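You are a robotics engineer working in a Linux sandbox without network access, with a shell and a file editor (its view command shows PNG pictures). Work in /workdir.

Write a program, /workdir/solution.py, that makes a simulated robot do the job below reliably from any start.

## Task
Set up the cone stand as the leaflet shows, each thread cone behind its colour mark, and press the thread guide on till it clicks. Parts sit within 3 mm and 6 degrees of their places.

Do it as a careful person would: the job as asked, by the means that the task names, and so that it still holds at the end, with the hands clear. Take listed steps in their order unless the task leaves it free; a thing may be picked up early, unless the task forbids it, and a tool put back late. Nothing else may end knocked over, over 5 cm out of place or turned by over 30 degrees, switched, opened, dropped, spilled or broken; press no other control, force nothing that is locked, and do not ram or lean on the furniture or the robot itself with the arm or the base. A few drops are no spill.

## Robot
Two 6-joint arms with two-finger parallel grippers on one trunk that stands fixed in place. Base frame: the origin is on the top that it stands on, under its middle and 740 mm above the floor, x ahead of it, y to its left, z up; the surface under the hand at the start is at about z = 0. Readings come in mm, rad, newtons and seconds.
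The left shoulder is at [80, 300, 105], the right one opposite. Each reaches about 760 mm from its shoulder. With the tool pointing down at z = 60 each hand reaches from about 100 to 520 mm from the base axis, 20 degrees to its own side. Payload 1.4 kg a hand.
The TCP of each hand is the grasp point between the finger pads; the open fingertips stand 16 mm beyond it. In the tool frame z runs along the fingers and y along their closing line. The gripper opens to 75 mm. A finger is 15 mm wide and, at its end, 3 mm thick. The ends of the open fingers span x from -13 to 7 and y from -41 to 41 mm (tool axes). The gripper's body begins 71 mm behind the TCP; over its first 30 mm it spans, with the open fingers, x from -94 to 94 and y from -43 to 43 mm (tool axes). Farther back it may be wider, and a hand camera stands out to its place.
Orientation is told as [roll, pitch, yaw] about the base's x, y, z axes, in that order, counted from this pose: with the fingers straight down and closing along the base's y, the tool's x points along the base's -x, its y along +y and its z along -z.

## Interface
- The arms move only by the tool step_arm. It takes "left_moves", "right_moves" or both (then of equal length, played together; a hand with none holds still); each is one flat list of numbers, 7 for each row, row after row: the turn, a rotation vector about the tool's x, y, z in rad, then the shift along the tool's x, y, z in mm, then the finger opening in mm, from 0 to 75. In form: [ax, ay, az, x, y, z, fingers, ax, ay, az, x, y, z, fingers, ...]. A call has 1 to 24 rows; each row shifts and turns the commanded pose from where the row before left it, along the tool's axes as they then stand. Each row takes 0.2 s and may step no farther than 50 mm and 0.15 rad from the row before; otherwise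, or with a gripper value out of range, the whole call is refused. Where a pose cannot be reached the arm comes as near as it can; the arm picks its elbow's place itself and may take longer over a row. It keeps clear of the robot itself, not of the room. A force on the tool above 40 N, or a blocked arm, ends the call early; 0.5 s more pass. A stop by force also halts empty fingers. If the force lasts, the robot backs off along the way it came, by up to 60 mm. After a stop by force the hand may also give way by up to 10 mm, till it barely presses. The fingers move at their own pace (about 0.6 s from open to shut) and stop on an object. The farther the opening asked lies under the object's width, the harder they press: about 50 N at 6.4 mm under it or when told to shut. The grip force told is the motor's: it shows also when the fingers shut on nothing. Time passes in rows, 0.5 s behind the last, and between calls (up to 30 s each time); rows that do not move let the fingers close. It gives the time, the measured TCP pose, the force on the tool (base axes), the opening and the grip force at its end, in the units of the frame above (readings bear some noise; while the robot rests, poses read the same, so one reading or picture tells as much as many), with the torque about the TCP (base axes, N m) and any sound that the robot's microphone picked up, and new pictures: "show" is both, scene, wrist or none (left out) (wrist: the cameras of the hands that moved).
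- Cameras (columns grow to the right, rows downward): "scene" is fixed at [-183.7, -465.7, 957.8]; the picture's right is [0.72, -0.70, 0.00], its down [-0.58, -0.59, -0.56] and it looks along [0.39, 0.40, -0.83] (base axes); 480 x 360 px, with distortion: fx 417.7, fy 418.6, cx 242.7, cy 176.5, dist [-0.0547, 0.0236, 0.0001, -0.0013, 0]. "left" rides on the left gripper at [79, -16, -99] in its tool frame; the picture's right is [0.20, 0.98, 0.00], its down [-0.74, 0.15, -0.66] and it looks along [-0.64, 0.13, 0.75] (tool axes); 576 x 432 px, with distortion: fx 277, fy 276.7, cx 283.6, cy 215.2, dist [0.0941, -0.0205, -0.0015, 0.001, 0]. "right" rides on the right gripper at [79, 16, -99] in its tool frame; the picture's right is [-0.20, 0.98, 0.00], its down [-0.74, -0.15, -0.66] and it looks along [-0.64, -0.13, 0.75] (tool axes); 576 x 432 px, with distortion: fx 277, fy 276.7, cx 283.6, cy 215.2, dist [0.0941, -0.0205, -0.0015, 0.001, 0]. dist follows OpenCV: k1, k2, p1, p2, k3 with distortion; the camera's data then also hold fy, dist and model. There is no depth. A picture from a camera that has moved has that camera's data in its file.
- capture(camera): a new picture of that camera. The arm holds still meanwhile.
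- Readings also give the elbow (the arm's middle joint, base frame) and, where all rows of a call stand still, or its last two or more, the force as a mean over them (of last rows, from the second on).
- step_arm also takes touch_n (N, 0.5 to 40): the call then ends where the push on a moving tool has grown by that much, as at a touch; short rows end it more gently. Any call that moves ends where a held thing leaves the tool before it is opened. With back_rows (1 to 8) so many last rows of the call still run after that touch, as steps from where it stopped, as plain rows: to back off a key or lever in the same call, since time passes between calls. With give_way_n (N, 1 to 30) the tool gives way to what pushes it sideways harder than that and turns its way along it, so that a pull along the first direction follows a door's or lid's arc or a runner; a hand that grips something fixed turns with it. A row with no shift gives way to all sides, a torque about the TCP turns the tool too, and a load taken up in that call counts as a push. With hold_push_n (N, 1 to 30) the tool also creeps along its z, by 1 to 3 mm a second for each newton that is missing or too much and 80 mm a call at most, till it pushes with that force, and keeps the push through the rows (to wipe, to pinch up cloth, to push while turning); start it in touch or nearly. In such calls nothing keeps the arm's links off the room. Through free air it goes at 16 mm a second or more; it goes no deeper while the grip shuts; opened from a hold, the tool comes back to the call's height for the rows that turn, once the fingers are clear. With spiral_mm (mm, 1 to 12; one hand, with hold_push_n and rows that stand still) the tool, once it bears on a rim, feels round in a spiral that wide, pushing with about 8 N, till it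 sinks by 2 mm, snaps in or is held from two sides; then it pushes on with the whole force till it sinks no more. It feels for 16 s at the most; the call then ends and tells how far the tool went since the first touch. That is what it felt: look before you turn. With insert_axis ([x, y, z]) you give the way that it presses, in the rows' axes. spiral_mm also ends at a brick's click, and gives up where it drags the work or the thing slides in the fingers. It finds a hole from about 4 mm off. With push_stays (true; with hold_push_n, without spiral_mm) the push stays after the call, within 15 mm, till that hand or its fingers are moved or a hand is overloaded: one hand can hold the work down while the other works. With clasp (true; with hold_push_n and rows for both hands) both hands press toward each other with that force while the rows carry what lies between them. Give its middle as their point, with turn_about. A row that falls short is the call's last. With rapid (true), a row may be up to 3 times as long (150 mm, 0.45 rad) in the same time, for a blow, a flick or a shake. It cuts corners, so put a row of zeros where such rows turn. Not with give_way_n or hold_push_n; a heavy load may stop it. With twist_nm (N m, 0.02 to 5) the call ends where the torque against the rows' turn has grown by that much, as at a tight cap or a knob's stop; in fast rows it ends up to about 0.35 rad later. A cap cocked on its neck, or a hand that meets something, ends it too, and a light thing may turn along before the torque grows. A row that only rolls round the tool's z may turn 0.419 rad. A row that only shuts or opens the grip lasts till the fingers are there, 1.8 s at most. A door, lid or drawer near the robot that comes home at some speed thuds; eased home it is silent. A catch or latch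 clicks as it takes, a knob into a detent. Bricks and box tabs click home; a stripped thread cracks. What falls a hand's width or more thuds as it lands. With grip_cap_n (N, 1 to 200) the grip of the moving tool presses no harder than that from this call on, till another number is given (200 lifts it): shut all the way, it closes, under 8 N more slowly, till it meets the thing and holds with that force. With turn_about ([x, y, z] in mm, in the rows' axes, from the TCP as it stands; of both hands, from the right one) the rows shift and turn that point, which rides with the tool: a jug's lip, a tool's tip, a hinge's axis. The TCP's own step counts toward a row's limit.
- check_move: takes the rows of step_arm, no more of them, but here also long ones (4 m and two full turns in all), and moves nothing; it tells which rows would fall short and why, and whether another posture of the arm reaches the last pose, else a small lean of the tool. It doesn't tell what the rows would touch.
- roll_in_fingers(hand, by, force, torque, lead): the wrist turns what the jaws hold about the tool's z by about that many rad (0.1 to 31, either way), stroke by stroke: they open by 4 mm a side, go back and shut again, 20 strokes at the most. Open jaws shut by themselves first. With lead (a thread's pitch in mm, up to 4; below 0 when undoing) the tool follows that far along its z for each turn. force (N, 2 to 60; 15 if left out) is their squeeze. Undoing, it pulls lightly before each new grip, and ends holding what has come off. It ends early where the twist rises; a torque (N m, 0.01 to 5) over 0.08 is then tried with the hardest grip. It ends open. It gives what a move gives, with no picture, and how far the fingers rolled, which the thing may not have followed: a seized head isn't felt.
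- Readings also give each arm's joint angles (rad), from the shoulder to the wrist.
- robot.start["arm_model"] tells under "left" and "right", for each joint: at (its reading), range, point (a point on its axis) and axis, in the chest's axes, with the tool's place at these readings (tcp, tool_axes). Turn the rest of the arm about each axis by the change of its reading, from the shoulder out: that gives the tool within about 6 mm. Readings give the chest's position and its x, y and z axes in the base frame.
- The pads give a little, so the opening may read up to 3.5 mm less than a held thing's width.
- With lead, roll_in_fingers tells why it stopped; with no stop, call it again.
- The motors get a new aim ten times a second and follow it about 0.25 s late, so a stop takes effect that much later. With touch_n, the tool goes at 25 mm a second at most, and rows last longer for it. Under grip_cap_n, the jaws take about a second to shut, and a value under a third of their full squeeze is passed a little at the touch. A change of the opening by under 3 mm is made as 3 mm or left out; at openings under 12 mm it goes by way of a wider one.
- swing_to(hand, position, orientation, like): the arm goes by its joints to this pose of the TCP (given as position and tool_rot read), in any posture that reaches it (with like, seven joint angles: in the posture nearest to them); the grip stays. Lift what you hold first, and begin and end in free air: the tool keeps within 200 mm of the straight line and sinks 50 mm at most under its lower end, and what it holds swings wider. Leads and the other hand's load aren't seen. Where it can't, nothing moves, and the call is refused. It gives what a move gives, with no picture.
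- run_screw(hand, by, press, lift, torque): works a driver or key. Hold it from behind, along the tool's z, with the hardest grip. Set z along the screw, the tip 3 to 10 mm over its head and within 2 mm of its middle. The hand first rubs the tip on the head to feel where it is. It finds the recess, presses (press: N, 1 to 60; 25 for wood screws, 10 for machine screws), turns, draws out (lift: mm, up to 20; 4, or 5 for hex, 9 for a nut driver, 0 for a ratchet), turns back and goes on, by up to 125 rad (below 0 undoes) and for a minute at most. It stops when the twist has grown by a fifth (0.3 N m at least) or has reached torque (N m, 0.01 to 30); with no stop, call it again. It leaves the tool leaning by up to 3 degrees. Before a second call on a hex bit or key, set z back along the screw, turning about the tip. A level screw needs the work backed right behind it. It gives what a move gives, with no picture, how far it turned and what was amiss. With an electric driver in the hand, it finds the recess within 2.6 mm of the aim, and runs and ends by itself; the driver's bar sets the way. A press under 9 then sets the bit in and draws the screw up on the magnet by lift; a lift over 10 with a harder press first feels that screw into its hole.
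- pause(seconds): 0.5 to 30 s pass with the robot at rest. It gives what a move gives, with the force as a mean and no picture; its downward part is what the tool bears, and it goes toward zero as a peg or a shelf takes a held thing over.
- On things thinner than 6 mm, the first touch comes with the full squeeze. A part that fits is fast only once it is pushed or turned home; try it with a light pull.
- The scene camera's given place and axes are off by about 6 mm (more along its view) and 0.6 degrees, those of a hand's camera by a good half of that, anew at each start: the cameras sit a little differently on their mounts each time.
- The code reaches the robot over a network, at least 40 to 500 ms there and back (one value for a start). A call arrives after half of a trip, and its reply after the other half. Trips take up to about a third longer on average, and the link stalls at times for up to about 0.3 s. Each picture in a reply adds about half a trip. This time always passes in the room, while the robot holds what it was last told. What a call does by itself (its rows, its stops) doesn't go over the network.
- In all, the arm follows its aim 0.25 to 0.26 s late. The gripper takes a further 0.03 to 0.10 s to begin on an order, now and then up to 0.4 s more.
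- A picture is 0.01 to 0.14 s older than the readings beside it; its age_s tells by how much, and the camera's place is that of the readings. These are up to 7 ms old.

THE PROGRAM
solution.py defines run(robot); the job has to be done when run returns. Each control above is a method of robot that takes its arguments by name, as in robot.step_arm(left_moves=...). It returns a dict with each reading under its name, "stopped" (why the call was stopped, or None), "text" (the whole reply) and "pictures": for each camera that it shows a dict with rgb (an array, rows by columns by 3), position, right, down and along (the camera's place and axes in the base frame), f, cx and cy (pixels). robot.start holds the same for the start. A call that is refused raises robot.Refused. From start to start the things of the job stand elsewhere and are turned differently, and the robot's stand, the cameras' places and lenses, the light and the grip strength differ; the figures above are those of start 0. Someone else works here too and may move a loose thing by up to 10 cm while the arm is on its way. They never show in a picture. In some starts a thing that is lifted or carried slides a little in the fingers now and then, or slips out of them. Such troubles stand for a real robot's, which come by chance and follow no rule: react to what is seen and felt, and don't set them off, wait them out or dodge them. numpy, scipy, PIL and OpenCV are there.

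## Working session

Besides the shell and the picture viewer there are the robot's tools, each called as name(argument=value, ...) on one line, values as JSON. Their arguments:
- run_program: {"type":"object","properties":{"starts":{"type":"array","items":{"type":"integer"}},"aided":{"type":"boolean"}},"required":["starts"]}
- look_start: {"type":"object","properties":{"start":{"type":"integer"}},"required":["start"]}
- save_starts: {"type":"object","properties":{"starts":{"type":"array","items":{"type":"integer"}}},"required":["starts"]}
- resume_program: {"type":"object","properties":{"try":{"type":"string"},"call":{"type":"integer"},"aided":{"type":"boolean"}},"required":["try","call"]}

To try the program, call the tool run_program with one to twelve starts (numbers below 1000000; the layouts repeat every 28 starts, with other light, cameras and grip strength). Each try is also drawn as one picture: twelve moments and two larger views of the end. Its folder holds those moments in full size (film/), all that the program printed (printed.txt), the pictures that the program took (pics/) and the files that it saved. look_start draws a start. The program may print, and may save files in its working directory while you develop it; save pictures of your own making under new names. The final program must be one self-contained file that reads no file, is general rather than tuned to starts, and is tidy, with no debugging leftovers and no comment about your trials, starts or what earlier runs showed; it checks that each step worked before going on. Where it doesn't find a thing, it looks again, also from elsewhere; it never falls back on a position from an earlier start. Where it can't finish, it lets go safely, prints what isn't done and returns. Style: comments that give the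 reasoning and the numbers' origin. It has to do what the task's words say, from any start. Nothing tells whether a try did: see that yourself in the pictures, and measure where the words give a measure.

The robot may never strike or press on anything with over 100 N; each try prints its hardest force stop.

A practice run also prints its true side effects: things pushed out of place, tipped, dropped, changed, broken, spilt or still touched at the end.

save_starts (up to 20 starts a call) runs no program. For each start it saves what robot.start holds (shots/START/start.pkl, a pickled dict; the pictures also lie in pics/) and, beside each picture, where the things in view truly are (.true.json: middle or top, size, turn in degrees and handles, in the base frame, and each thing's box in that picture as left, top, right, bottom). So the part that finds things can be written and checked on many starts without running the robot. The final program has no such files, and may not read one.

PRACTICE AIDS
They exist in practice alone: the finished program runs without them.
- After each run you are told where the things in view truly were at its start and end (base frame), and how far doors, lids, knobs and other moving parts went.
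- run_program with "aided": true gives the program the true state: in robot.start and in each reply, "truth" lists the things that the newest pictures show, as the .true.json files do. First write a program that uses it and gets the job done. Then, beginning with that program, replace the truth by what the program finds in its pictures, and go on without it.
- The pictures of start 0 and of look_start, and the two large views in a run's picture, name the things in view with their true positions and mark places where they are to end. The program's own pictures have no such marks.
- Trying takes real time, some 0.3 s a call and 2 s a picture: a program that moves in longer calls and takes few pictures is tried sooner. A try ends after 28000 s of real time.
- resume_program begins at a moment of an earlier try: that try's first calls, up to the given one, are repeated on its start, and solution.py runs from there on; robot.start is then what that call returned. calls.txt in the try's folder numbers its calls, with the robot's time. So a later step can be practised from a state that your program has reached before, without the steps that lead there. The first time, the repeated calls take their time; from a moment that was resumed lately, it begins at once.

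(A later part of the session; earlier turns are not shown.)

```bash
cd /workdir && cat src/f_seeing.py
```

```text
# ---------------------------------------------------------------- seeing

def fingers_kind(opening):
    """The fingers' outlines; farther back than these, the real fingers are rounded."""
    solids = finger_solids(opening)
    keeps = (lambda p, eye: p[:, 2] > -10.4,
             lambda p, eye: (p[:, 2] < -11.8) & (p[:, 2] > np.where(p[:, 0] < -5, -24, -38)))
    return Kind("fingers", "dark", solids, [Outline(s, DARK, keep=keeps[k % 2]) for k, s in enumerate(solids)])


def levelled(place):
    return about(UP, yaw_of(place), where(place))


class Calibration:
    """Finds the arms' errors from sightings of things that stand on the table, all seen from several postures."""

    def __init__(self, arms):
        self.arms, self.sightings, self.cuts, self.cost = arms, [], set(), 0.0

    def add(self, view, landmark, seen):
        """A landmark that someone has moved shows as a jump in the misfit; its sightings are then cut in two."""
        weight = np.linalg.cholesky(np.linalg.inv(seen.doubt + spread((0.12, 0.12, 1e4 if seen.kind.round else 0.12), 0.6))).T
        self.sightings.append((view.arm, view.reading, landmark, inverse(view.camera) @ seen.place, weight))
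        best = self.solve(self.cuts)
        if best[0] > self.cost + 30:
            options = [self.solve(self.cuts | {k}) for k, s in enumerate(self.sightings) if s[2] is landmark]
            best = min([(best[0] - 15, *best[1:])] + options[1:], key=lambda option: option[0])
        self.cost, self.cuts, errors, places = best
        for arm, values in zip(self.arms, errors):
            arm.errors = values
        for (_, _, thing, _, _), place in zip(self.sightings, places):
            thing.place = place

    def solve(self, cuts):
        arms, readings, landmarks, seen, weights = zip(*self.sightings)
        readings, seen, weights = np.array(readings), np.array(seen), np.array(weights)
        keys = [(id(mark), sum(c <= k and landmarks[c] is mark for c in cuts)) for k, mark in enumerate(landmarks)]
        firsts = [keys.index(key) for key in dict.fromkeys(keys)]
        index = np.array([firsts.index(keys.index(key)) for key in keys])
        mine = [np.array([a is arm for a in arms]) for arm in self.arms]
        # A tray or the base lies flat on the table; a cone stands on its tray or, less likely, beside it.
        sizes = np.array([(1e-4, 1e-4, 1, 100, 100, 0.2) if landmarks[k].kind.flat else (0.01, 0.01, 1, 100, 100, 2)
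                          for k in firsts])

        def believed(errors):
            cameras = np.empty_like(seen)
            for arm, rows, values in zip(self.arms, mine, errors):
                if rows.any():
                    cameras[rows] = arm.true_camera(readings[rows], values)
            return cameras @ seen

        guesses = levelled(believed([arm.errors for arm in self.arms])[firsts])
        guesses[:, 2, 3] = [0 if landmarks[k].kind.flat else BOARD_TOP for k in firsts]
        split = 2 * len(ERROR_SIZES)

        def unpack(x):
            return x[:split].reshape(2, -1) * ERROR_SIZES, nudged(guesses, x[split:].reshape(-1, 6) * sizes)[index]

        def misfit(x):
            errors, places = unpack(x)
            return np.r_[(weights @ step_between(believed(errors), places)[..., None]).ravel(), x]

        start = np.r_[np.ravel([arm.errors / ERROR_SIZES for arm in self.arms]), np.zeros(sizes.size)]
        result = least_squares(misfit, start, loss="soft_l1", f_scale=3, x_scale="jac", ftol=1e-3, max_nfev=20)
        return (result.cost, cuts, *unpack(result.x))


UNKNOWN_HEIGHT = 120.0      # the cones' tops; only the mast and the leaflet are taller
TABLE = ((60, 640), (-780, 480))      # x and y of what the hands can reach on it


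class Eyes:
    """Takes pictures and keeps the scene's things in line with them."""

    def __init__(self, robot, scene):
        self.robot, self.scene = robot, scene
        self.postures = {arm: [] for arm in scene.arms}      # from where each arm has looked round lately

    def measure_mount(self, arm, picture):
        """The camera sits some 3 mm off its given place; the fingers in its picture show where."""
        fingers, = fit([View(picture, arm.given_mount)], [Thing(fingers_kind(arm.width), HERE, spread(0.3, 3.6))],
                       reaches=(14, 10, 7, 5, 3, 2))
        if fingers.support > arm.mount_support:
            arm.mount, arm.mount_support = inverse(fingers.place) @ arm.given_mount, fingers.support

    def picture(self, arm):
        picture = self.robot.capture(camera=arm.side)["pictures"][arm.side]
        arm.reading = camera_of(picture) @ inverse(arm.given_mount)
        if arm.mount_support < 0.85 and arm.width > 70:
            self.measure_mount(arm, picture)
        self.scene.update()
        view, other = View(picture, arm.camera), self.scene.other(arm)
        view.arm, view.reading = arm, arm.reading
        view.blot(view.free, [b[0] for b in arm.bodies(arm.q[None], loaded=False)[:5]], 4)
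        view.blot(view.free, [b[0] for b in other.bodies(other.q[None], loaded=False)], 3)
        return view

    def travel(self, arm, goal):
        """Moves an arm to these joint angles if there is a clear way."""
        path = self.scene.way(arm, goal)
        if path is not None:
            arm.follow(path)
        return path is not None

    def go_to_see(self, arm, point, distance, **wishes):
        """Brings an arm's camera before a point; tells whether that could be done."""
        return any(self.travel(arm, goal) for goal in islice(self.scene.viewpoints(arm, point, distance, **wishes), 3))

    def look_round(self, arm, point, count):
        """Up to `count` views of the things round a point, each from a new posture."""
        near = [t for t in self.scene.things if norm((where(t.place) - point)[:2]) < 100]
        for _ in range(0 if arm.load else count):
            self.park(self.scene.other(arm))
            if self.go_to_see(arm, point, 260, seen=self.postures[arm], through=near):
                self.postures[arm] = self.postures[arm][-7:] + [arm.q]
                view = self.picture(arm)
                view.blot(view.free, [s for a in self.scene.arms if a.load for s in a.load.solids()], 6)
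                yield view

    def park(self, arm):
        """Folds an arm up at its own side, high over the trays. An arm with a load stays where it is."""
        tool = about(UP, arm.sign * 50 * DEG, arm.chain.foot) @ shifted(aimed(0, 32 * DEG), (190, 0, 225))
        if not arm.load and norm(arm.angles_for(tool) - arm.q) > 0.1:
            self.travel(arm, arm.angles_for(tool))

    @staticmethod
    def candidates(views, kind, stances, known=(), area=TABLE):
        """Rough poses of a kind, best first; what the `known` things of the same look cover does not count."""
        greys = {"dark": ("dark",), "metal": ("dark", "pale", "metal"), "pale": ("pale",)}.get(kind.look, (kind.look,))
        alike = [s for t in known if t.kind.look in greys for s in t.solids()]
        images = [view.blot(view.likeness(kind.look), alike, 2) for view in views]
        spots = grid(*(np.arange(*ends, kind.pitch) for ends in area), (0,))
        for thing in (t for t in known if t.kind is LEAFLET):      # its edge and its drawings would pass for parts
            spots = spots[Obstacles(thing.solids()).gap([spots[:, None] + 15 * UP]) > 20]
        if len(kind.cores) == 1 and not kind.flat:     # the middle's look rules out most spots; the mast may lie across the base
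            centres = spots + apply(stances, kind.middle).mean(0)
            votes = np.array([view.lookup(image, view.local(centres)) / norm(view.local(centres)) ** 2
                              for view, image in zip(views, images)])
            spots = spots[votes.sum(0) > 0.1 * np.abs(votes).sum(0) - 1e-9 * (kind is MAST)]
        return sweep(views, images, kind, stances, spots, (10 if kind is GUIDE else 50) * DEG)    # its hub tells no heading

    def sight(self, view, kind, last=None):
        """A landmark in a single view whose camera may be degrees and centimetres off."""
        if last is None:
            stances = kind.headed(HERE)
            middle, reach = where(view.camera) + 240 * unit(view.camera[:3, 2] * (1, 1, 0)), 230
        else:          # 100 mm for someone's doing, and some more for the arm's error
            stances = about(UP, yaw_of(last) + np.arange(-30, 31, 5) * DEG)[:1 if kind.round else None]
            middle, reach = where(last), 130
        guesses = self.candidates([view], kind, shifted(stances, BOARD_TOP * kind.round * UP),
                                  area=middle[:2, None] + (-reach, reach))
        found = [fit([view], [Thing(kind, guess, spread(4, 20))], reaches=(16, 11, 7, 5, 3, 2, 2))[0]
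                 for guess in islice(guesses, 4)]
        best = max(found, key=lambda t: t.count * t.support, default=None)
        return best if best and best.support > 0.66 and best.count > (30 if kind.round else 70) else None

    def survey(self):
        """Finds the base, the pad tray and the cones, and calibrates both arms on them; returns the views."""
        scene, (left, right) = self.scene, self.scene.arms
        scene.floor, scene.things = UNKNOWN_HEIGHT, []
        calibration, landmarks, views = Calibration(scene.arms), {}, []
        plain, cones = base(), list(CONES.values())

        def study(view, kinds):
            views.append(view)
            for kind in kinds:
                view.camera = view.arm.camera
                found = self.sight(view, kind, landmarks[kind].place if kind in landmarks else None)
                if found:
                    if kind not in landmarks:
                        landmarks[kind] = Thing(kind, found.place)
                        scene.things.append(landmarks[kind])
                    calibration.add(view, landmarks[kind], found)

        def middle(kinds):
            return np.mean([apply(landmarks[k].place, k.middle) for k in kinds if k in landmarks], 0)

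        for arm, kinds, heading in ((left, [FULL_TRAY], -15), (right, cones, -30), (right, [plain], 40)):
            for aside, radius in ((0, 130), (-28, 130), (28, 130), (0, 210), (-45, 190), (45, 190)):
                if not all(kind in landmarks for kind in kinds):
                    if self.travel(arm, arm.angles_for(arm.drawn_in((heading + aside) * DEG, radius))):
                        study(self.picture(arm), kinds)
            if not any(kind in landmarks for kind in kinds):
                raise Trouble(f"the {kinds[0].name} is not to be seen")
        # The table stands in a corner, whose right wall is 235 mm or more past the middle of the cones. Till the
        # leaflet is found, a wider one is taken to stand close behind the base.
        scene.walls = [block(3000, 200, 0, 1000) + (middle(cones)[1] - 210 - 100) * Y,
                       LEAFLET.solids[0] * (1, 1.5, 1) + middle([plain]) + 140 * X]
        for arm, kinds, count in ((right, [plain], 4), (right, cones, 3), (right, [FULL_TRAY], 1), (left, [plain], 4),
                                  (left, [FULL_TRAY], 4)):
            for view in self.look_round(arm, middle(kinds), count):
                study(view, kinds)
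        for view in views:
            view.camera = view.arm.true_camera(view.reading, view.arm.errors)
        scene.stand, tray = landmarks[plain], landmarks[FULL_TRAY]
        tray.kind = TRAY
        scene.things += [Thing(PAD, tray.place @ pose(p)) for p in PAD_PLACES] + [Thing(MAST, tray.place @ pose(MAST_PLACE))]
        return views

    def read_marks(self, views):
        """The colours of the base's marks, in the order of the spindles."""
        spots = apply(self.scene.stand.place, np.array([m.mean(0) for m in marks()]))
        likes = {colour: sum(v.lookup(v.likeness(colour), v.local(spots)) for v in views) for colour in CONES}
        return max(permutations(CONES), key=lambda order: sum(likes[colour][k] for k, colour in enumerate(order)))

    @staticmethod
    def refine(views, kind, guess, others, leaning=False):
        """Fits one thing in the views that show it best; if that looks promising, its lookalikes are tried as well.

        A part may also be `leaning` on a tray's edge, by more than a fit finds from an upright guess.
        """
        doubt = spread(10, 6) if isinstance(kind, Part) else spread((0.2, 0.2, 4), (8, 8, 0.7))
        lookalikes = kind.lookalikes
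        if kind is MAST:      # it mirrors the wood, but it either stands in a socket or lies on a face
            doubt, lookalikes = (spread(0.7, 2), ()) if lean_of(guess) < 10 * DEG else (spread((10, 10, 0.7), 6), lookalikes)
        chosen = [views[k] for k in clearest(views, apply(guess, np.vstack(kind.cores)), 3)] or views[-1:]
        leans = pose(kind.middle) @ about(lathe((1, 0), count=6), 20 * DEG) @ pose(-kind.middle)
        found = []
        for twist, handicap in [(HERE, 0), *lookalikes, *((lean, 0.08) for lean in leans if leaning)]:
            if not found or found[0][1].support > 0.38:
                thing, = fit(chosen, [Thing(kind, guess @ twist, doubt)], others, reaches=(10, 10, 7, 4, 3, 2))
                found.append((thing.support - handicap, thing))
        return max(found, key=lambda pair: pair[0])[1]

    def detect(self, views, kind, number, known, area=TABLE, stances=None):
        """Up to `number` things of a kind that the views show, besides the `known` things."""
        found = []

        def offer(thing, enough):
            """False fits have up to half of their outline met, true ones mostly over three quarters."""
            middle = apply(thing.place, kind.middle)
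            apart = all(norm(middle - apply(t.place, t.kind.middle)) > 22 for t in known + found if t.kind.look == kind.look)
            possible = apart and np.vstack(thing.solids())[:, 2].min() > -12
            if len(found) < number and possible and thing.support > enough and thing.count > (100 if kind is MAST else 35):
                found.append(thing)

        for group in stances or [shifted(kind.headed(s), z * UP) for s in kind.stances for z in kind.levels]:
            tried = []
            for guess in islice(self.candidates(views, kind, group, known + found, area), 6 + 2 * number + 22 * (kind in (GUIDE, MAST))):
                tried.append(self.refine(views, kind, guess, known + found))
                offer(tried[-1], 0.8)
                if len(found) == number:
                    return found
            for thing in sorted(tried, key=lambda t: -t.support)[:2 * number]:
                offer(self.refine(views, kind, thing.place, known + found, kind.round), 0.6)
            if len(found) == number:
                break
        return found

    def find_fallen(self, views, kind, number):
        """Loose parts, wherever they lie. The mast lands on its foot and topples from there, which tells its ends apart."""
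        if kind is not MAST:
            return self.detect(views, kind, number, self.scene.loose())
        foot = self.scene.mast_foot
        found = self.detect(views, MAST, 1, self.scene.loose(), foot[:2, None] + (-240, 240))
        for thing in found:
            ways = thing.place, thing.place @ about(X, np.pi, MAST_LENGTH * UP)
            thing.place = min(ways, key=lambda place: norm((where(place) - foot)[:2]))
        return found

    def fills(self, views, thing):
        """Whether a thing's look fills its outline; that tells more than edges do where dark stands on dark."""
        others = [s for t in self.scene.loose() if t not in (thing, self.scene.stand) for s in t.solids()]
        hits = []
        for view in views:
            inside = cv2.erode(1 - view.blot(np.ones_like(view.free), thing.solids()[:1], 1), np.ones((7, 7), np.uint8))
            hits += list(view.likeness(thing.kind.look)[view.blot(inside & view.free, others, 1) > 0] > -0.5)
        return len(hits) < 60 or np.mean(hits) > 0.55

    def confirm(self, views, thing):
        """Whether a thing is still there, which holds unless near views show otherwise. Its pose is kept up."""
        kind = thing.kind
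        views = [v for v in views if norm(apply(thing.place, kind.middle) - where(v.camera)) < 380 + kind.radius]
        if not views or (thing.seat is not None and kind is HOLDER):
            return self.fills(views, thing)
        found = self.refine(views, kind, thing.place, [t for t in self.scene.loose() if t is not thing])
        if found.shown > 30 and not found.convincing:
            return False
        if found.shown > 30 and thing.seat is None:
            thing.place = found.place
        self.scene.update()
        return thing.seat is None or found.shown <= 30 or norm(where(found.place) - where(thing.place)) < 9

    def take_stock(self, views, doubted):
        """Brings the scene in line with these views. Returns the missing kinds of part, and the base if it is missing.

        Mounted parts can't get away, so only those in `doubted` are checked.
        """
        scene, missing = self.scene, []

        def seek(kind, near, stances=None, without=None):
            known = [t for t in scene.loose() if t is not without and not (without is scene.stand and t.seat is not None)]
            return self.detect(views, kind, 1, known, np.asarray(near)[:2, None] + (-130, 130), stances)

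        for thing in [t for t in scene.loose() if not isinstance(t.kind, Part)]:     # faint things stay as known if not found
            if not self.confirm(views, thing):
                headings = about(UP, yaw_of(thing.place) + np.arange(-45, 46, 5) * DEG)
                found = seek(thing.kind, where(thing.place), [headings], thing)
                thing.place = found[0].place if found else thing.place
                missing += [thing.kind] * (thing is scene.stand and not found)
                scene.update()
        socket = scene.of(TRAY)[0].place @ pose(MAST_PLACE)
        for thing in [t for t in scene.loose() if isinstance(t.kind, Part) and (t.seat is None or t in doubted)]:
            if thing.kind is MAST and scene.mast_in_tray:      # too faint against the wood to be ruled out by pictures
                thing.place = socket
            elif not self.confirm(views, thing):
                scene.things.remove(thing)
        aloft = {MAST: [socket, scene.stand.place @ pose(PLATE_TOP * UP)],
                 GUIDE: [t.place @ pose((MAST_LENGTH - GUIDE.depth) * UP) for t in scene.of(MAST) if t.seat is not None]}
        for kind in (PAD, HOLDER, *CONES.values(), GUIDE, MAST):
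            number = (len(SPINDLES) if kind in (PAD, HOLDER) else 1) - len(scene.of(kind))
            if number:
                found = [self.refine(views, kind, place, scene.loose()) for place in aloft.get(kind, ())]
                found = [t for t in found if t.support > 0.75 and t.count > 35][:1] or self.find_fallen(views, kind, number)
                scene.things += found
                missing += [kind] * (len(found) < number)
        for kind, parts in ((CONE_TRAY, list(CONES.values())), (REST, [GUIDE])):
            places = [where(t.place) for t in scene.things if t.kind in parts]
            if places and not scene.of(kind):
                scene.things += seek(kind, np.mean(places, 0))
        if not scene.of(LEAFLET):
            scene.things += seek(LEAFLET, where(scene.stand.place) + 230 * X, [about(UP, np.arange(-40, 41, 5) * DEG)])
        if scene.of(LEAFLET):
            del scene.walls[1:]
        return missing

    def search(self, spots, views=(), doubted=()):
        """Looks round these spots and takes stock; while something is missing, it looks farther afield."""
        scene, views, missing = self.scene, list(views), list(CONES.values())
        for stage in range(4):
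            scene.floor = UNKNOWN_HEIGHT if set(missing) & set(CONES.values()) else 55.0     # a holder on a tray
            for arm in scene.arms:
                for spot in spots:
                    views += self.look_round(arm, spot, int(arm.sign * spot[1] > -180) + int(arm.sign * spot[1] > -40))
            before = scene.loose()
            missing = self.take_stock(views, doubted) if views else missing
            if not missing:
                break
            if stage == 0:      # where they were, or where their like are kept
                homes = [TRAY if kind in (PAD, HOLDER, MAST) else REST if kind is GUIDE else CONE_TRAY for kind in missing]
                spots = [*spots[-1:], *(where(t.place) for t in before if t not in scene.things or t.kind in homes)][:4]
            else:
                spots = grid([(400,), (180,), ()][stage - 1], np.arange(-520, 400, 180), (20,))
        scene.floor = 55.0 if missing else 30.0
        scene.stand_found = scene.stand.kind not in missing
        if not scene.stand_found:
            raise Trouble("the base is not to be seen")

    @staticmethod
    def expected(thing, arm):
        """A thing as a fit's first guess. In a hand it is free mainly to pivot about the closing line, and to slide."""
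        if not arm:
            return Thing(thing.kind, thing.place, spread(1 if thing.kind is MAST else 4, 3))
        to_part = carried(inverse(arm.grip.tool))
        doubt = spread((0.5, 1.2, 0.7) if thing.kind is MAST else (3, 4, 2), (2, 0.8, 2))
        return Thing(thing.kind.held, thing.place, to_part @ doubt @ to_part.T)

    @staticmethod
    def slipped(views, arm, guess, others):
        """The best fit for a load that has swung between the fingertips or slid down, sought in steps of 8 and 12 mm."""
        pivot = arm.tool @ pose(PINCH)
        spare = np.vstack(guess.solids())[:, 2].max() - where(pivot)[2]      # it can slide till its top leaves the fingers
        slips = grid(np.arange(-48, 49, 8), np.arange(0, max(25, spare), 12))
        places = pivot @ about(Y, slips[:, 0] / guess.kind.radius) @ inverse(pivot) @ guess.place
        found = [fit(views, [Thing(guess.kind, place, 2 * guess.doubt)], others, (14, 7, 3, 2), 2)[0]
                 for place in shifted(places, -slips[:, 1:] * UP)]
        return found[np.argmax([t.count / (t.shown + 5) for t in found] - slips.clip(-24, 24) ** 2 @ (1e-4, 2e-4))]

    def measure(self, views, thing, with_stand=False):
        """Refits a thing that should be about where it is believed to be, and the stand if asked; returns the fit."""
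        scene = self.scene
        scene.update()
        arm = next((arm for arm in scene.arms if arm.load is thing), None)
        members = [t for t in scene.assembly() if with_stand and t is not thing]
        others = [t for t in scene.things if t is not thing and t not in members]
        # A cone has nearly 2 mm of play on its holder, the mast next to none in its socket.
        stand = [Thing(t.kind, t.place, spread(0.7, 3) if t is scene.stand else spread(0.1, 0.2) if t.kind is MAST
                       else spread(0.3, (1.2, 1.2, 0.4)), t.seat) for t in members]
        guess, reaches = self.expected(thing, arm), (22, 10, 5, 3, 2, 2)
        found = fit(views, stand + [guess], others, reaches, 2)
        if arm and found[-1].support < 0.6:
            guess.place = self.slipped(views, arm, guess, others + found[:-1]).place
            again = fit(views, stand + [guess], others, reaches[1:], 1)
            found = again if again[-1].support > max(found[-1].support + 0.15, 0.67) else found
        if with_stand:
            scene.stand_found = found[0].convincing or found[0].shown < 30
            if not scene.stand_found:
                raise Trouble("the base is not where it was")
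            scene.stand.place = found[0].place
        if not (found[-1].convincing or (arm and found[-1].support > 0.4)):       # the fingers feel that a load is there
            raise Trouble(f"the {thing.kind.name} is not where it was")
        thing.place = found[-1].place
        if arm:
            arm.grip = Grip(0 * UP, inverse(thing.place) @ arm.tool, 0 * UP, arm.grip.width)
        scene.update()
        return found[-1]
```

```bash
cd /workdir && cat src/g_job.py
```

```text
# ---------------------------------------------------------------- the job

class Seat(namedtuple("Seat", "kind stand offset")):
    """Where a kind of part belongs on the base."""

    @property
    def place(self):
        return self.stand.place @ self.offset

    def miss(self, thing):
        """How far a part is above this seat, beside it, and turned from it."""
        step = step_between(self.place, self.kind.nearest(thing.place, self.place))
        return step[5], norm(step[3:5]), norm(step[:3])

    def over(self, arm, height):
        """The tool pose that holds the arm's load this high over the seat."""
        return self.kind.nearest(self.place @ pose(height * UP), arm.tool @ inverse(arm.grip.tool)) @ arm.grip.tool

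    def take(self, thing):
        thing.place = self.kind.nearest(self.place, thing.place) if self.kind.round else self.place
        thing.seat = inverse(self.stand.place) @ thing.place


class Job:
    def __init__(self, robot):
        self.arms = [Arm(robot, side) for side in ("left", "right")]
        self.scene = Scene(self.arms)
        self.eyes = Eyes(robot, self.scene)
        self.colours = None                   # of the marks
        self.part, self.seat = None, None     # what is being worked on
        self.fumbles = 0                      # setbacks since it was picked up
        for arm in self.arms:
            self.eyes.measure_mount(arm, robot.start["pictures"][arm.side])

    @property
    def carrier(self):
        return next((arm for arm in self.arms if arm.load), None)

    @property
    def clicked(self):
        return any(sound in arm.heard for arm in self.arms for sound in ("click", "snap"))

    def prepare(self):
        for arm in self.arms:      # straight up from between whatever is near, then back toward the shoulder
            arm.slide(shifted(aimed(yaw_of(arm.tool @ DOWNWARD), 15 * DEG), where(arm.tool) * (1, 1, 0) + 175 * UP))
            arm.slide(arm.drawn_in(arm.q[0], 170), 25)
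        views = self.eyes.survey()
        self.colours = self.eyes.read_marks(views)
        self.scene.stand.kind = base(self.colours)
        self.eyes.search([], views[3:])

    def open_seats(self):
        """The empty seats of the first of the leaflet's steps that is not done."""
        on_pad, on_mast = PLATE_TOP + 8, PLATE_TOP + MAST_LENGTH - GUIDE.depth
        steps = [[(PAD, u, PLATE_TOP) for u in SPINDLES], [(HOLDER, u, on_pad) for u in SPINDLES],
                 [(CONES[colour], u, on_pad) for colour, u in zip(self.colours, SPINDLES)],
                 [(MAST, 0, PLATE_TOP)], [(GUIDE, 0, on_mast)]]
        self.scene.update()
        for step in steps:
            empty = [Seat(kind, self.scene.stand, pose((u, 0, z))) for kind, u, z in step
                     if not any(t.seat is not None and abs(t.seat[0, 3] - u) < 1 for t in self.scene.of(kind))]
            if empty:
                return empty
        return []

    def choose(self, things):
        """One of these parts and a seat for it, with the first leg of its route; None if no part has one.

        Far seats come first, so that no hand has to reach over mounted parts; near parts, for the same reason.
        """
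        pairs, best = [(thing, seat) for seat in self.open_seats() for thing in things if thing.kind is seat.kind], None
        stock = sum(where(thing.place) / len(pairs) for thing, _ in pairs)
        for thing, seat in sorted(pairs, key=lambda pair: (-norm(where(pair[1].place) - stock), where(pair[0].place)[0])):
            leg = self.scene.route(thing, seat.place)
            if leg and (best is None or leg.cost < best[2].cost):
                best = thing, seat, leg
            if best and best[2].cost < 2 * RELAY_COST:
                break
        return best

    def advance(self):
        """Picks up a part unless one is held, and brings it to its seat or to a place on the way there."""
        scene = self.scene
        if not self.carrier:
            self.part, free = None, [t for t in scene.things if isinstance(t.kind, Part) and t.seat is None]
            plate = Obstacles([apply(scene.stand.place, block(344, 96, 0, 100))])
            in_the_way = [t for t in free if plate.gap([s[None] for s in t.solids()])[0] < 0]
            self.part, self.seat, leg = self.choose(in_the_way) or self.choose(free) or (None, None, None)
            if not leg:
                raise Trouble(f"no {self.open_seats()[0].kind.name} is to be seen that can be brought to its place")
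            scene.setbacks.append(leg.take)      # till it has turned out otherwise
            self.pick(leg.arm, self.part, leg.grip, leg.take)
            scene.setbacks.pop()
        leg = scene.route(self.part, self.seat.place) or scene.route(self.part)
        if not leg:
            raise Trouble(f"no room to put the {self.part.kind.name} down")
        scene.setbacks.append(leg.give)
        if leg.last:
            self.put_on(leg.arm, self.seat, leg.give)
        else:
            self.set_down(leg.arm, leg.give)
            self.look([leg.arm], self.part)
        scene.setbacks.pop()

    def go(self, arm, tool):
        self.eyes.park(self.scene.other(arm))
        if not self.eyes.travel(arm, arm.angles_for(tool)):
            raise Trouble(f"no clear way for the {arm.side} hand")

    def look(self, arms, thing, with_stand=False):
        return self.eyes.measure([self.eyes.picture(arm) for arm in arms], thing, with_stand)

    def lift_off(self, arm):
        """Raises a load till it is clear of any spindle, peg or socket."""
        self.scene.update()
        thing, rise = arm.load, LIFT + 5 - np.vstack(arm.load.solids())[:, 2].min()
        for above, beside, _ in (seat.miss(thing) for seat in self.open_seats() if seat.kind is thing.kind):
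            rise = max(rise, thing.kind.depth + HOVER - above) if beside < 25 else rise
        if rise > 5:
            arm.slide(shifted(arm.tool, rise * UP), 5)

    def pick(self, arm, thing, grip, tool):
        kind = thing.kind
        arm.fingers(grip.width + kind.play)
        self.go(arm, tool @ pose(-BACK_OFF * UP))
        for _ in range(3):       # seen from here, the part's pose bears the same error as the hand's
            self.look([arm], thing)
            thing.place = kind.nearest(thing.place, tool @ inverse(grip.tool))
            tool = thing.place @ grip.tool
            if norm(where(tool @ pose(-BACK_OFF * UP)) - where(arm.tool)) < 7:
                break
            arm.slide(tool @ pose(-BACK_OFF * UP))
        short = arm.approach(tool, tool[:3, 2], 1.5)
        if kind is MAST and apply(tool, PINCH)[2] < 22:      # lying, it is only 8 mm high: the fingertips feel for the table
            arm.sink(8)
            tool = shifted(tool, (where(arm.tool) - where(tool))[2] * UP)
        elif short > (4 if kind in (PAD, GUIDE) else 7):     # these two are held by the very fingertips
            raise Trouble(f"the fingers met something before the {kind.name}")
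        for _ in range(2):       # felt springs back late, so the grip is slack for the first second
            arm.fingers(kind.shut, grip_cap_n=kind.squeeze)
        # The fingers centre the part and set it square between them; what they missed by otherwise stays.
        taken, width = nudged(grip.tool, step_between(tool, arm.tool) * (0, 1, 0, 1, 0, 1)), grip.width
        if kind is MAST and (arm.width < 10.5) != (width < 10.5):      # they tell better than pictures which face it lay on
            taken, width = about(UP, np.pi / 2) @ taken, 8 + 14 - width
        if not (kind.shut or width) - 6 < arm.width < width + 3:
            raise Trouble(f"the fingers did not shut on the {kind.name}")
        arm.load, arm.grip, self.fumbles = thing, Grip(0 * UP, taken, 0 * UP, width), 0
        self.scene.mast_in_tray &= kind is not MAST
        self.lift_off(arm)
        if kind is not MAST:      # its own hand's camera sees too little of the mast
            self.look([arm], thing)
        if norm(where(arm.grip.tool) - where(taken)) > 13:      # it would not stay in the fingers for long
            arm.sink(np.vstack(thing.solids())[:, 2].min() + 5)
            self.release(arm)
            raise Trouble(f"the {kind.name} slid in the fingers")

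    def post_watcher(self, arm, seat, seen=()):
        """Brings the other hand's camera to see the seat from the side, out of the carrying hand's way.

        Where the cones hide the socket, a view of the mast above them still tells where its foot is.
        """
        watcher, kind = self.scene.other(arm), seat.kind
        tip, seated = apply(seat.place, (kind.depth + HOVER / 2) * UP), seat.over(arm, 0)
        way = arm.angles_for(np.array([seat.over(arm, kind.depth / 2), seated, seated @ pose(-BACK_OFF * UP)]))
        wishes = dict(seen=seen, also=[solid for body in arm.bodies(way, loaded=False) for solid in body], steep=0.45,
                      across=unit((tip - where((watcher if seen else arm).camera)) * (1, 1, 0)))
        aims = ((0, 200), (70, 200), (70, 300)) if kind is MAST else ((0, 150), (0, 260))
        return any(self.eyes.go_to_see(watcher, tip + higher * UP, distance, **wishes) for higher, distance in aims)

    def enter(self, arm, seat, cameras, thorough):
        """Lines the load up over its seat and lowers it by a part of the way; tells whether it went on."""
        thing, depth = arm.load, seat.kind.depth
        for _ in range(3):
            self.look(cameras, thing, True)
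            miss = step_between(arm.tool, seat.over(arm, depth + HOVER))
            if norm(miss[3:]) < 8 and norm(miss[:3]) < 2.5 * DEG:
                break
            if norm(miss[3:]) > 30 or norm(miss[:3]) > 12 * DEG:       # more than the room kept round the hand allows for
                raise Trouble(f"the {thing.kind.name} is far off its line")
            arm.slide(seat.over(arm, depth + HOVER), 4)
        arm.approach(seat.over(arm, depth + 13), -UP, 0.8)      # the joints' slack is then taken up as it will stay
        views = [self.eyes.picture(camera) for camera in cameras]
        if thorough and len(cameras) > 1 and self.post_watcher(arm, seat, [cameras[1].q]):
            views.append(self.eyes.picture(cameras[1]))
        self.eyes.measure(views, thing, True)
        arm.approach(seat.over(arm, depth + 3), -UP, 0.6)
        arm.sink((where(arm.tool) - where(seat.over(arm, depth - 14)))[2])
        above, beside, turned = seat.miss(self.look(cameras, thing, True))
        return above < depth - 6 and beside < 4.5 and turned < 10 * DEG

    def put_on(self, arm, seat, tool):
        scene, thing, kind = self.scene, arm.load, seat.kind
        hover = shifted(tool, (kind.depth + HOVER) * UP)
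        self.go(arm, hover)
        cameras = [arm, scene.other(arm)] if self.post_watcher(arm, seat) else [arm]
        # A flat hand's camera looks past the stand. With no other to watch, it takes the stand's measure beforehand.
        if len(cameras) == 1 and flatness(tool) > 1 and self.eyes.go_to_see(arm, apply(seat.place, kind.depth * UP), 200):
            self.look(cameras, thing, True)
            self.go(arm, hover)
        for each in self.arms:      # only a click from now on counts
            each.heard = ""
        for attempt in range(3):      # the mast's foot is out of its own hand's sight, so that takes a third view
            if self.enter(arm, seat, cameras, attempt or kind is MAST):
                break
            self.lift_off(arm)
        else:
            raise Trouble(f"the {kind.name} does not go on")
        arm.sink(seat.miss(thing)[0] + 3)
        scene.update()
        if seat.miss(thing)[0] > 7:
            raise Trouble(f"the {kind.name} sticks on its way down")
        seat.take(thing)
        self.release(arm)
        if kind is HOLDER:
            if not self.eyes.fills([self.eyes.picture(arm)], thing):
                raise Trouble("the cone holder is not on its pad")
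            return
        found = self.look(cameras, thing, True)
        if np.any(np.abs(seat.miss(found)) > (5, 5, 6 * DEG)):      # the task's limits, and 2 mm for the pictures' error
            thing.seat, thing.place = None, found.place
            raise Trouble(f"the {kind.name} does not sit right")

    def set_down(self, arm, tool):
        self.go(arm, shifted(tool, LIFT * UP))
        if not arm.approach(shifted(tool, 10 * UP), -UP, 3.0):
            arm.sink((where(arm.tool) - where(tool))[2] + 8)
        arm.slide(shifted(arm.tool, DEAD_BAND / 2 * UP))      # eases the push, or the hand would jump as it lets go
        self.release(arm)

    def release(self, arm):
        self.scene.update()
        opening = arm.grip.width + arm.load.kind.play
        arm.load = None
        arm.fingers(opening)
        arm.slide(arm.tool @ pose(-BACK_OFF * UP), 8)

    def press_guide(self):
        """Held by its rod, the guide would cant under a firm push. So the shut fingers press on the hub itself."""
        self.part = guide = self.scene.of(GUIDE)[0]
        top = apply(guide.place, HUB_TOP * UP)
        arm, tool = self.scene.pressing(top) or (None, None)
        if not arm:
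            raise Trouble("no hand can press on the thread guide")
        self.scene.setbacks.append(tool)
        arm.fingers(40)
        self.go(arm, shifted(tool, BACK_OFF * UP))
        tool = shifted(tool, apply(self.look([arm], guide).place, HUB_TOP * UP) - top)
        arm.fingers(0)
        arm.approach(shifted(tool, 4 * UP), -UP)
        arm.sink(16, 7)
        arm.press(lambda: self.clicked)
        arm.slide(shifted(arm.tool, BACK_OFF * UP))
        if not self.clicked:
            raise Trouble("the thread guide did not click")

    def get_clear(self, arm):
        """Takes a hand out of whatever it was in the middle of. It keeps a part that it still holds."""
        scene, thing = self.scene, arm.load
        arm.fingers(arm.opening)
        if thing and arm.holding:
            return self.lift_off(arm)
        if thing:
            scene.update()
            above, beside, _ = self.seat.miss(thing)
            if beside < 8 and above < thing.kind.depth + 2 * HOVER:      # it may have dropped into place
                self.seat.take(thing)
            else:
                scene.things.remove(thing)
        arm.load, obstacles = None, scene.obstacles(arm)
        if arm.opening < WIDE_OPEN and (thing or arm.holding):
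            arm.fingers(max(arm.width, arm.grip.width if thing else 0) + 12)
        if obstacles.gap(arm.bodies(arm.q[None]))[0] < 15 or thing:
            ways = [between(arm.tool, shifted(arm.tool, BACK_OFF * way), 4) for way in (-arm.tool[:3, 2], UP)]
            ways = [way for way in ways if np.isfinite(arm.strain(way[-1], 0))]
            if ways:
                arm.slide(max(ways, key=lambda way: obstacles.gap(arm.bodies(arm.angles_for(way))).sum())[-1], 8)

    def put_aside(self, arm):
        leg = self.scene.route(arm.load)
        if not leg:
            raise Trouble(f"no room to put the {arm.load.kind.name} down")
        self.set_down(arm, leg.give)

    def sits_in_hand(self, arm):
        """Whether a load is about as it was taken. Its own hand's camera sees too little of the mast to tell."""
        try:
            return arm.load.kind is MAST or bool(self.look([arm], arm.load))
        except Trouble:
            return False

    def regain(self):
        """After a setback: frees the hands, and finds out where everything is now."""
        scene, part = self.scene, self.part
        for arm in self.arms:
            self.get_clear(arm)
        self.fumbles += 1
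        if self.carrier and not (self.fumbles < 4 and self.sits_in_hand(self.carrier)):      # a new grip may do better
            self.put_aside(self.carrier)
        if self.carrier and scene.stand_found:
            return
        spots = [where(t.place) * (1, 1, 0) for t in (scene.stand, None if self.carrier else part) if t]
        self.eyes.search(spots, doubted=[part])
        for seat in self.open_seats():
            for thing in scene.of(seat.kind):
                if thing.seat is None and thing in scene.loose() and np.all(np.abs(seat.miss(thing)) < (7, 7, 10 * DEG)):
                    seat.take(thing)

    def work(self):
        """Goes on with the job from wherever it stands."""
        if self.colours is None:
            self.prepare()
        else:
            self.regain()
        while self.open_seats():
            self.advance()
        if not self.clicked:
            self.press_guide()

    def leave(self):
        """Puts down what is held and takes the hands away."""
        for arm in self.arms:
            self.get_clear(arm)
            if arm.load:
                self.put_aside(arm)
        for arm in self.arms:
            self.eyes.park(arm)
            arm.fingers(WIDE_OPEN)

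    def report(self):
        if self.colours is None:
            return "Not done: nothing is set up, as the stand and its parts were not found."
        if self.open_seats():
            names = ", ".join(seat.kind.name for seat in self.open_seats())
            return f"Not done: still to go on are {names}, and the parts of any later steps."
        return "Done." if self.clicked else "Not done: the thread guide is on the mast, but it has not clicked."


def run(robot):
    job = Job(robot)
    for task, tries in ((job.work, 20), (job.leave, 3)):
        for _ in range(tries):
            try:
                task()
                break
            except (Trouble, robot.Refused) as trouble:
                print("Setback:", trouble)
    print(job.report())
```

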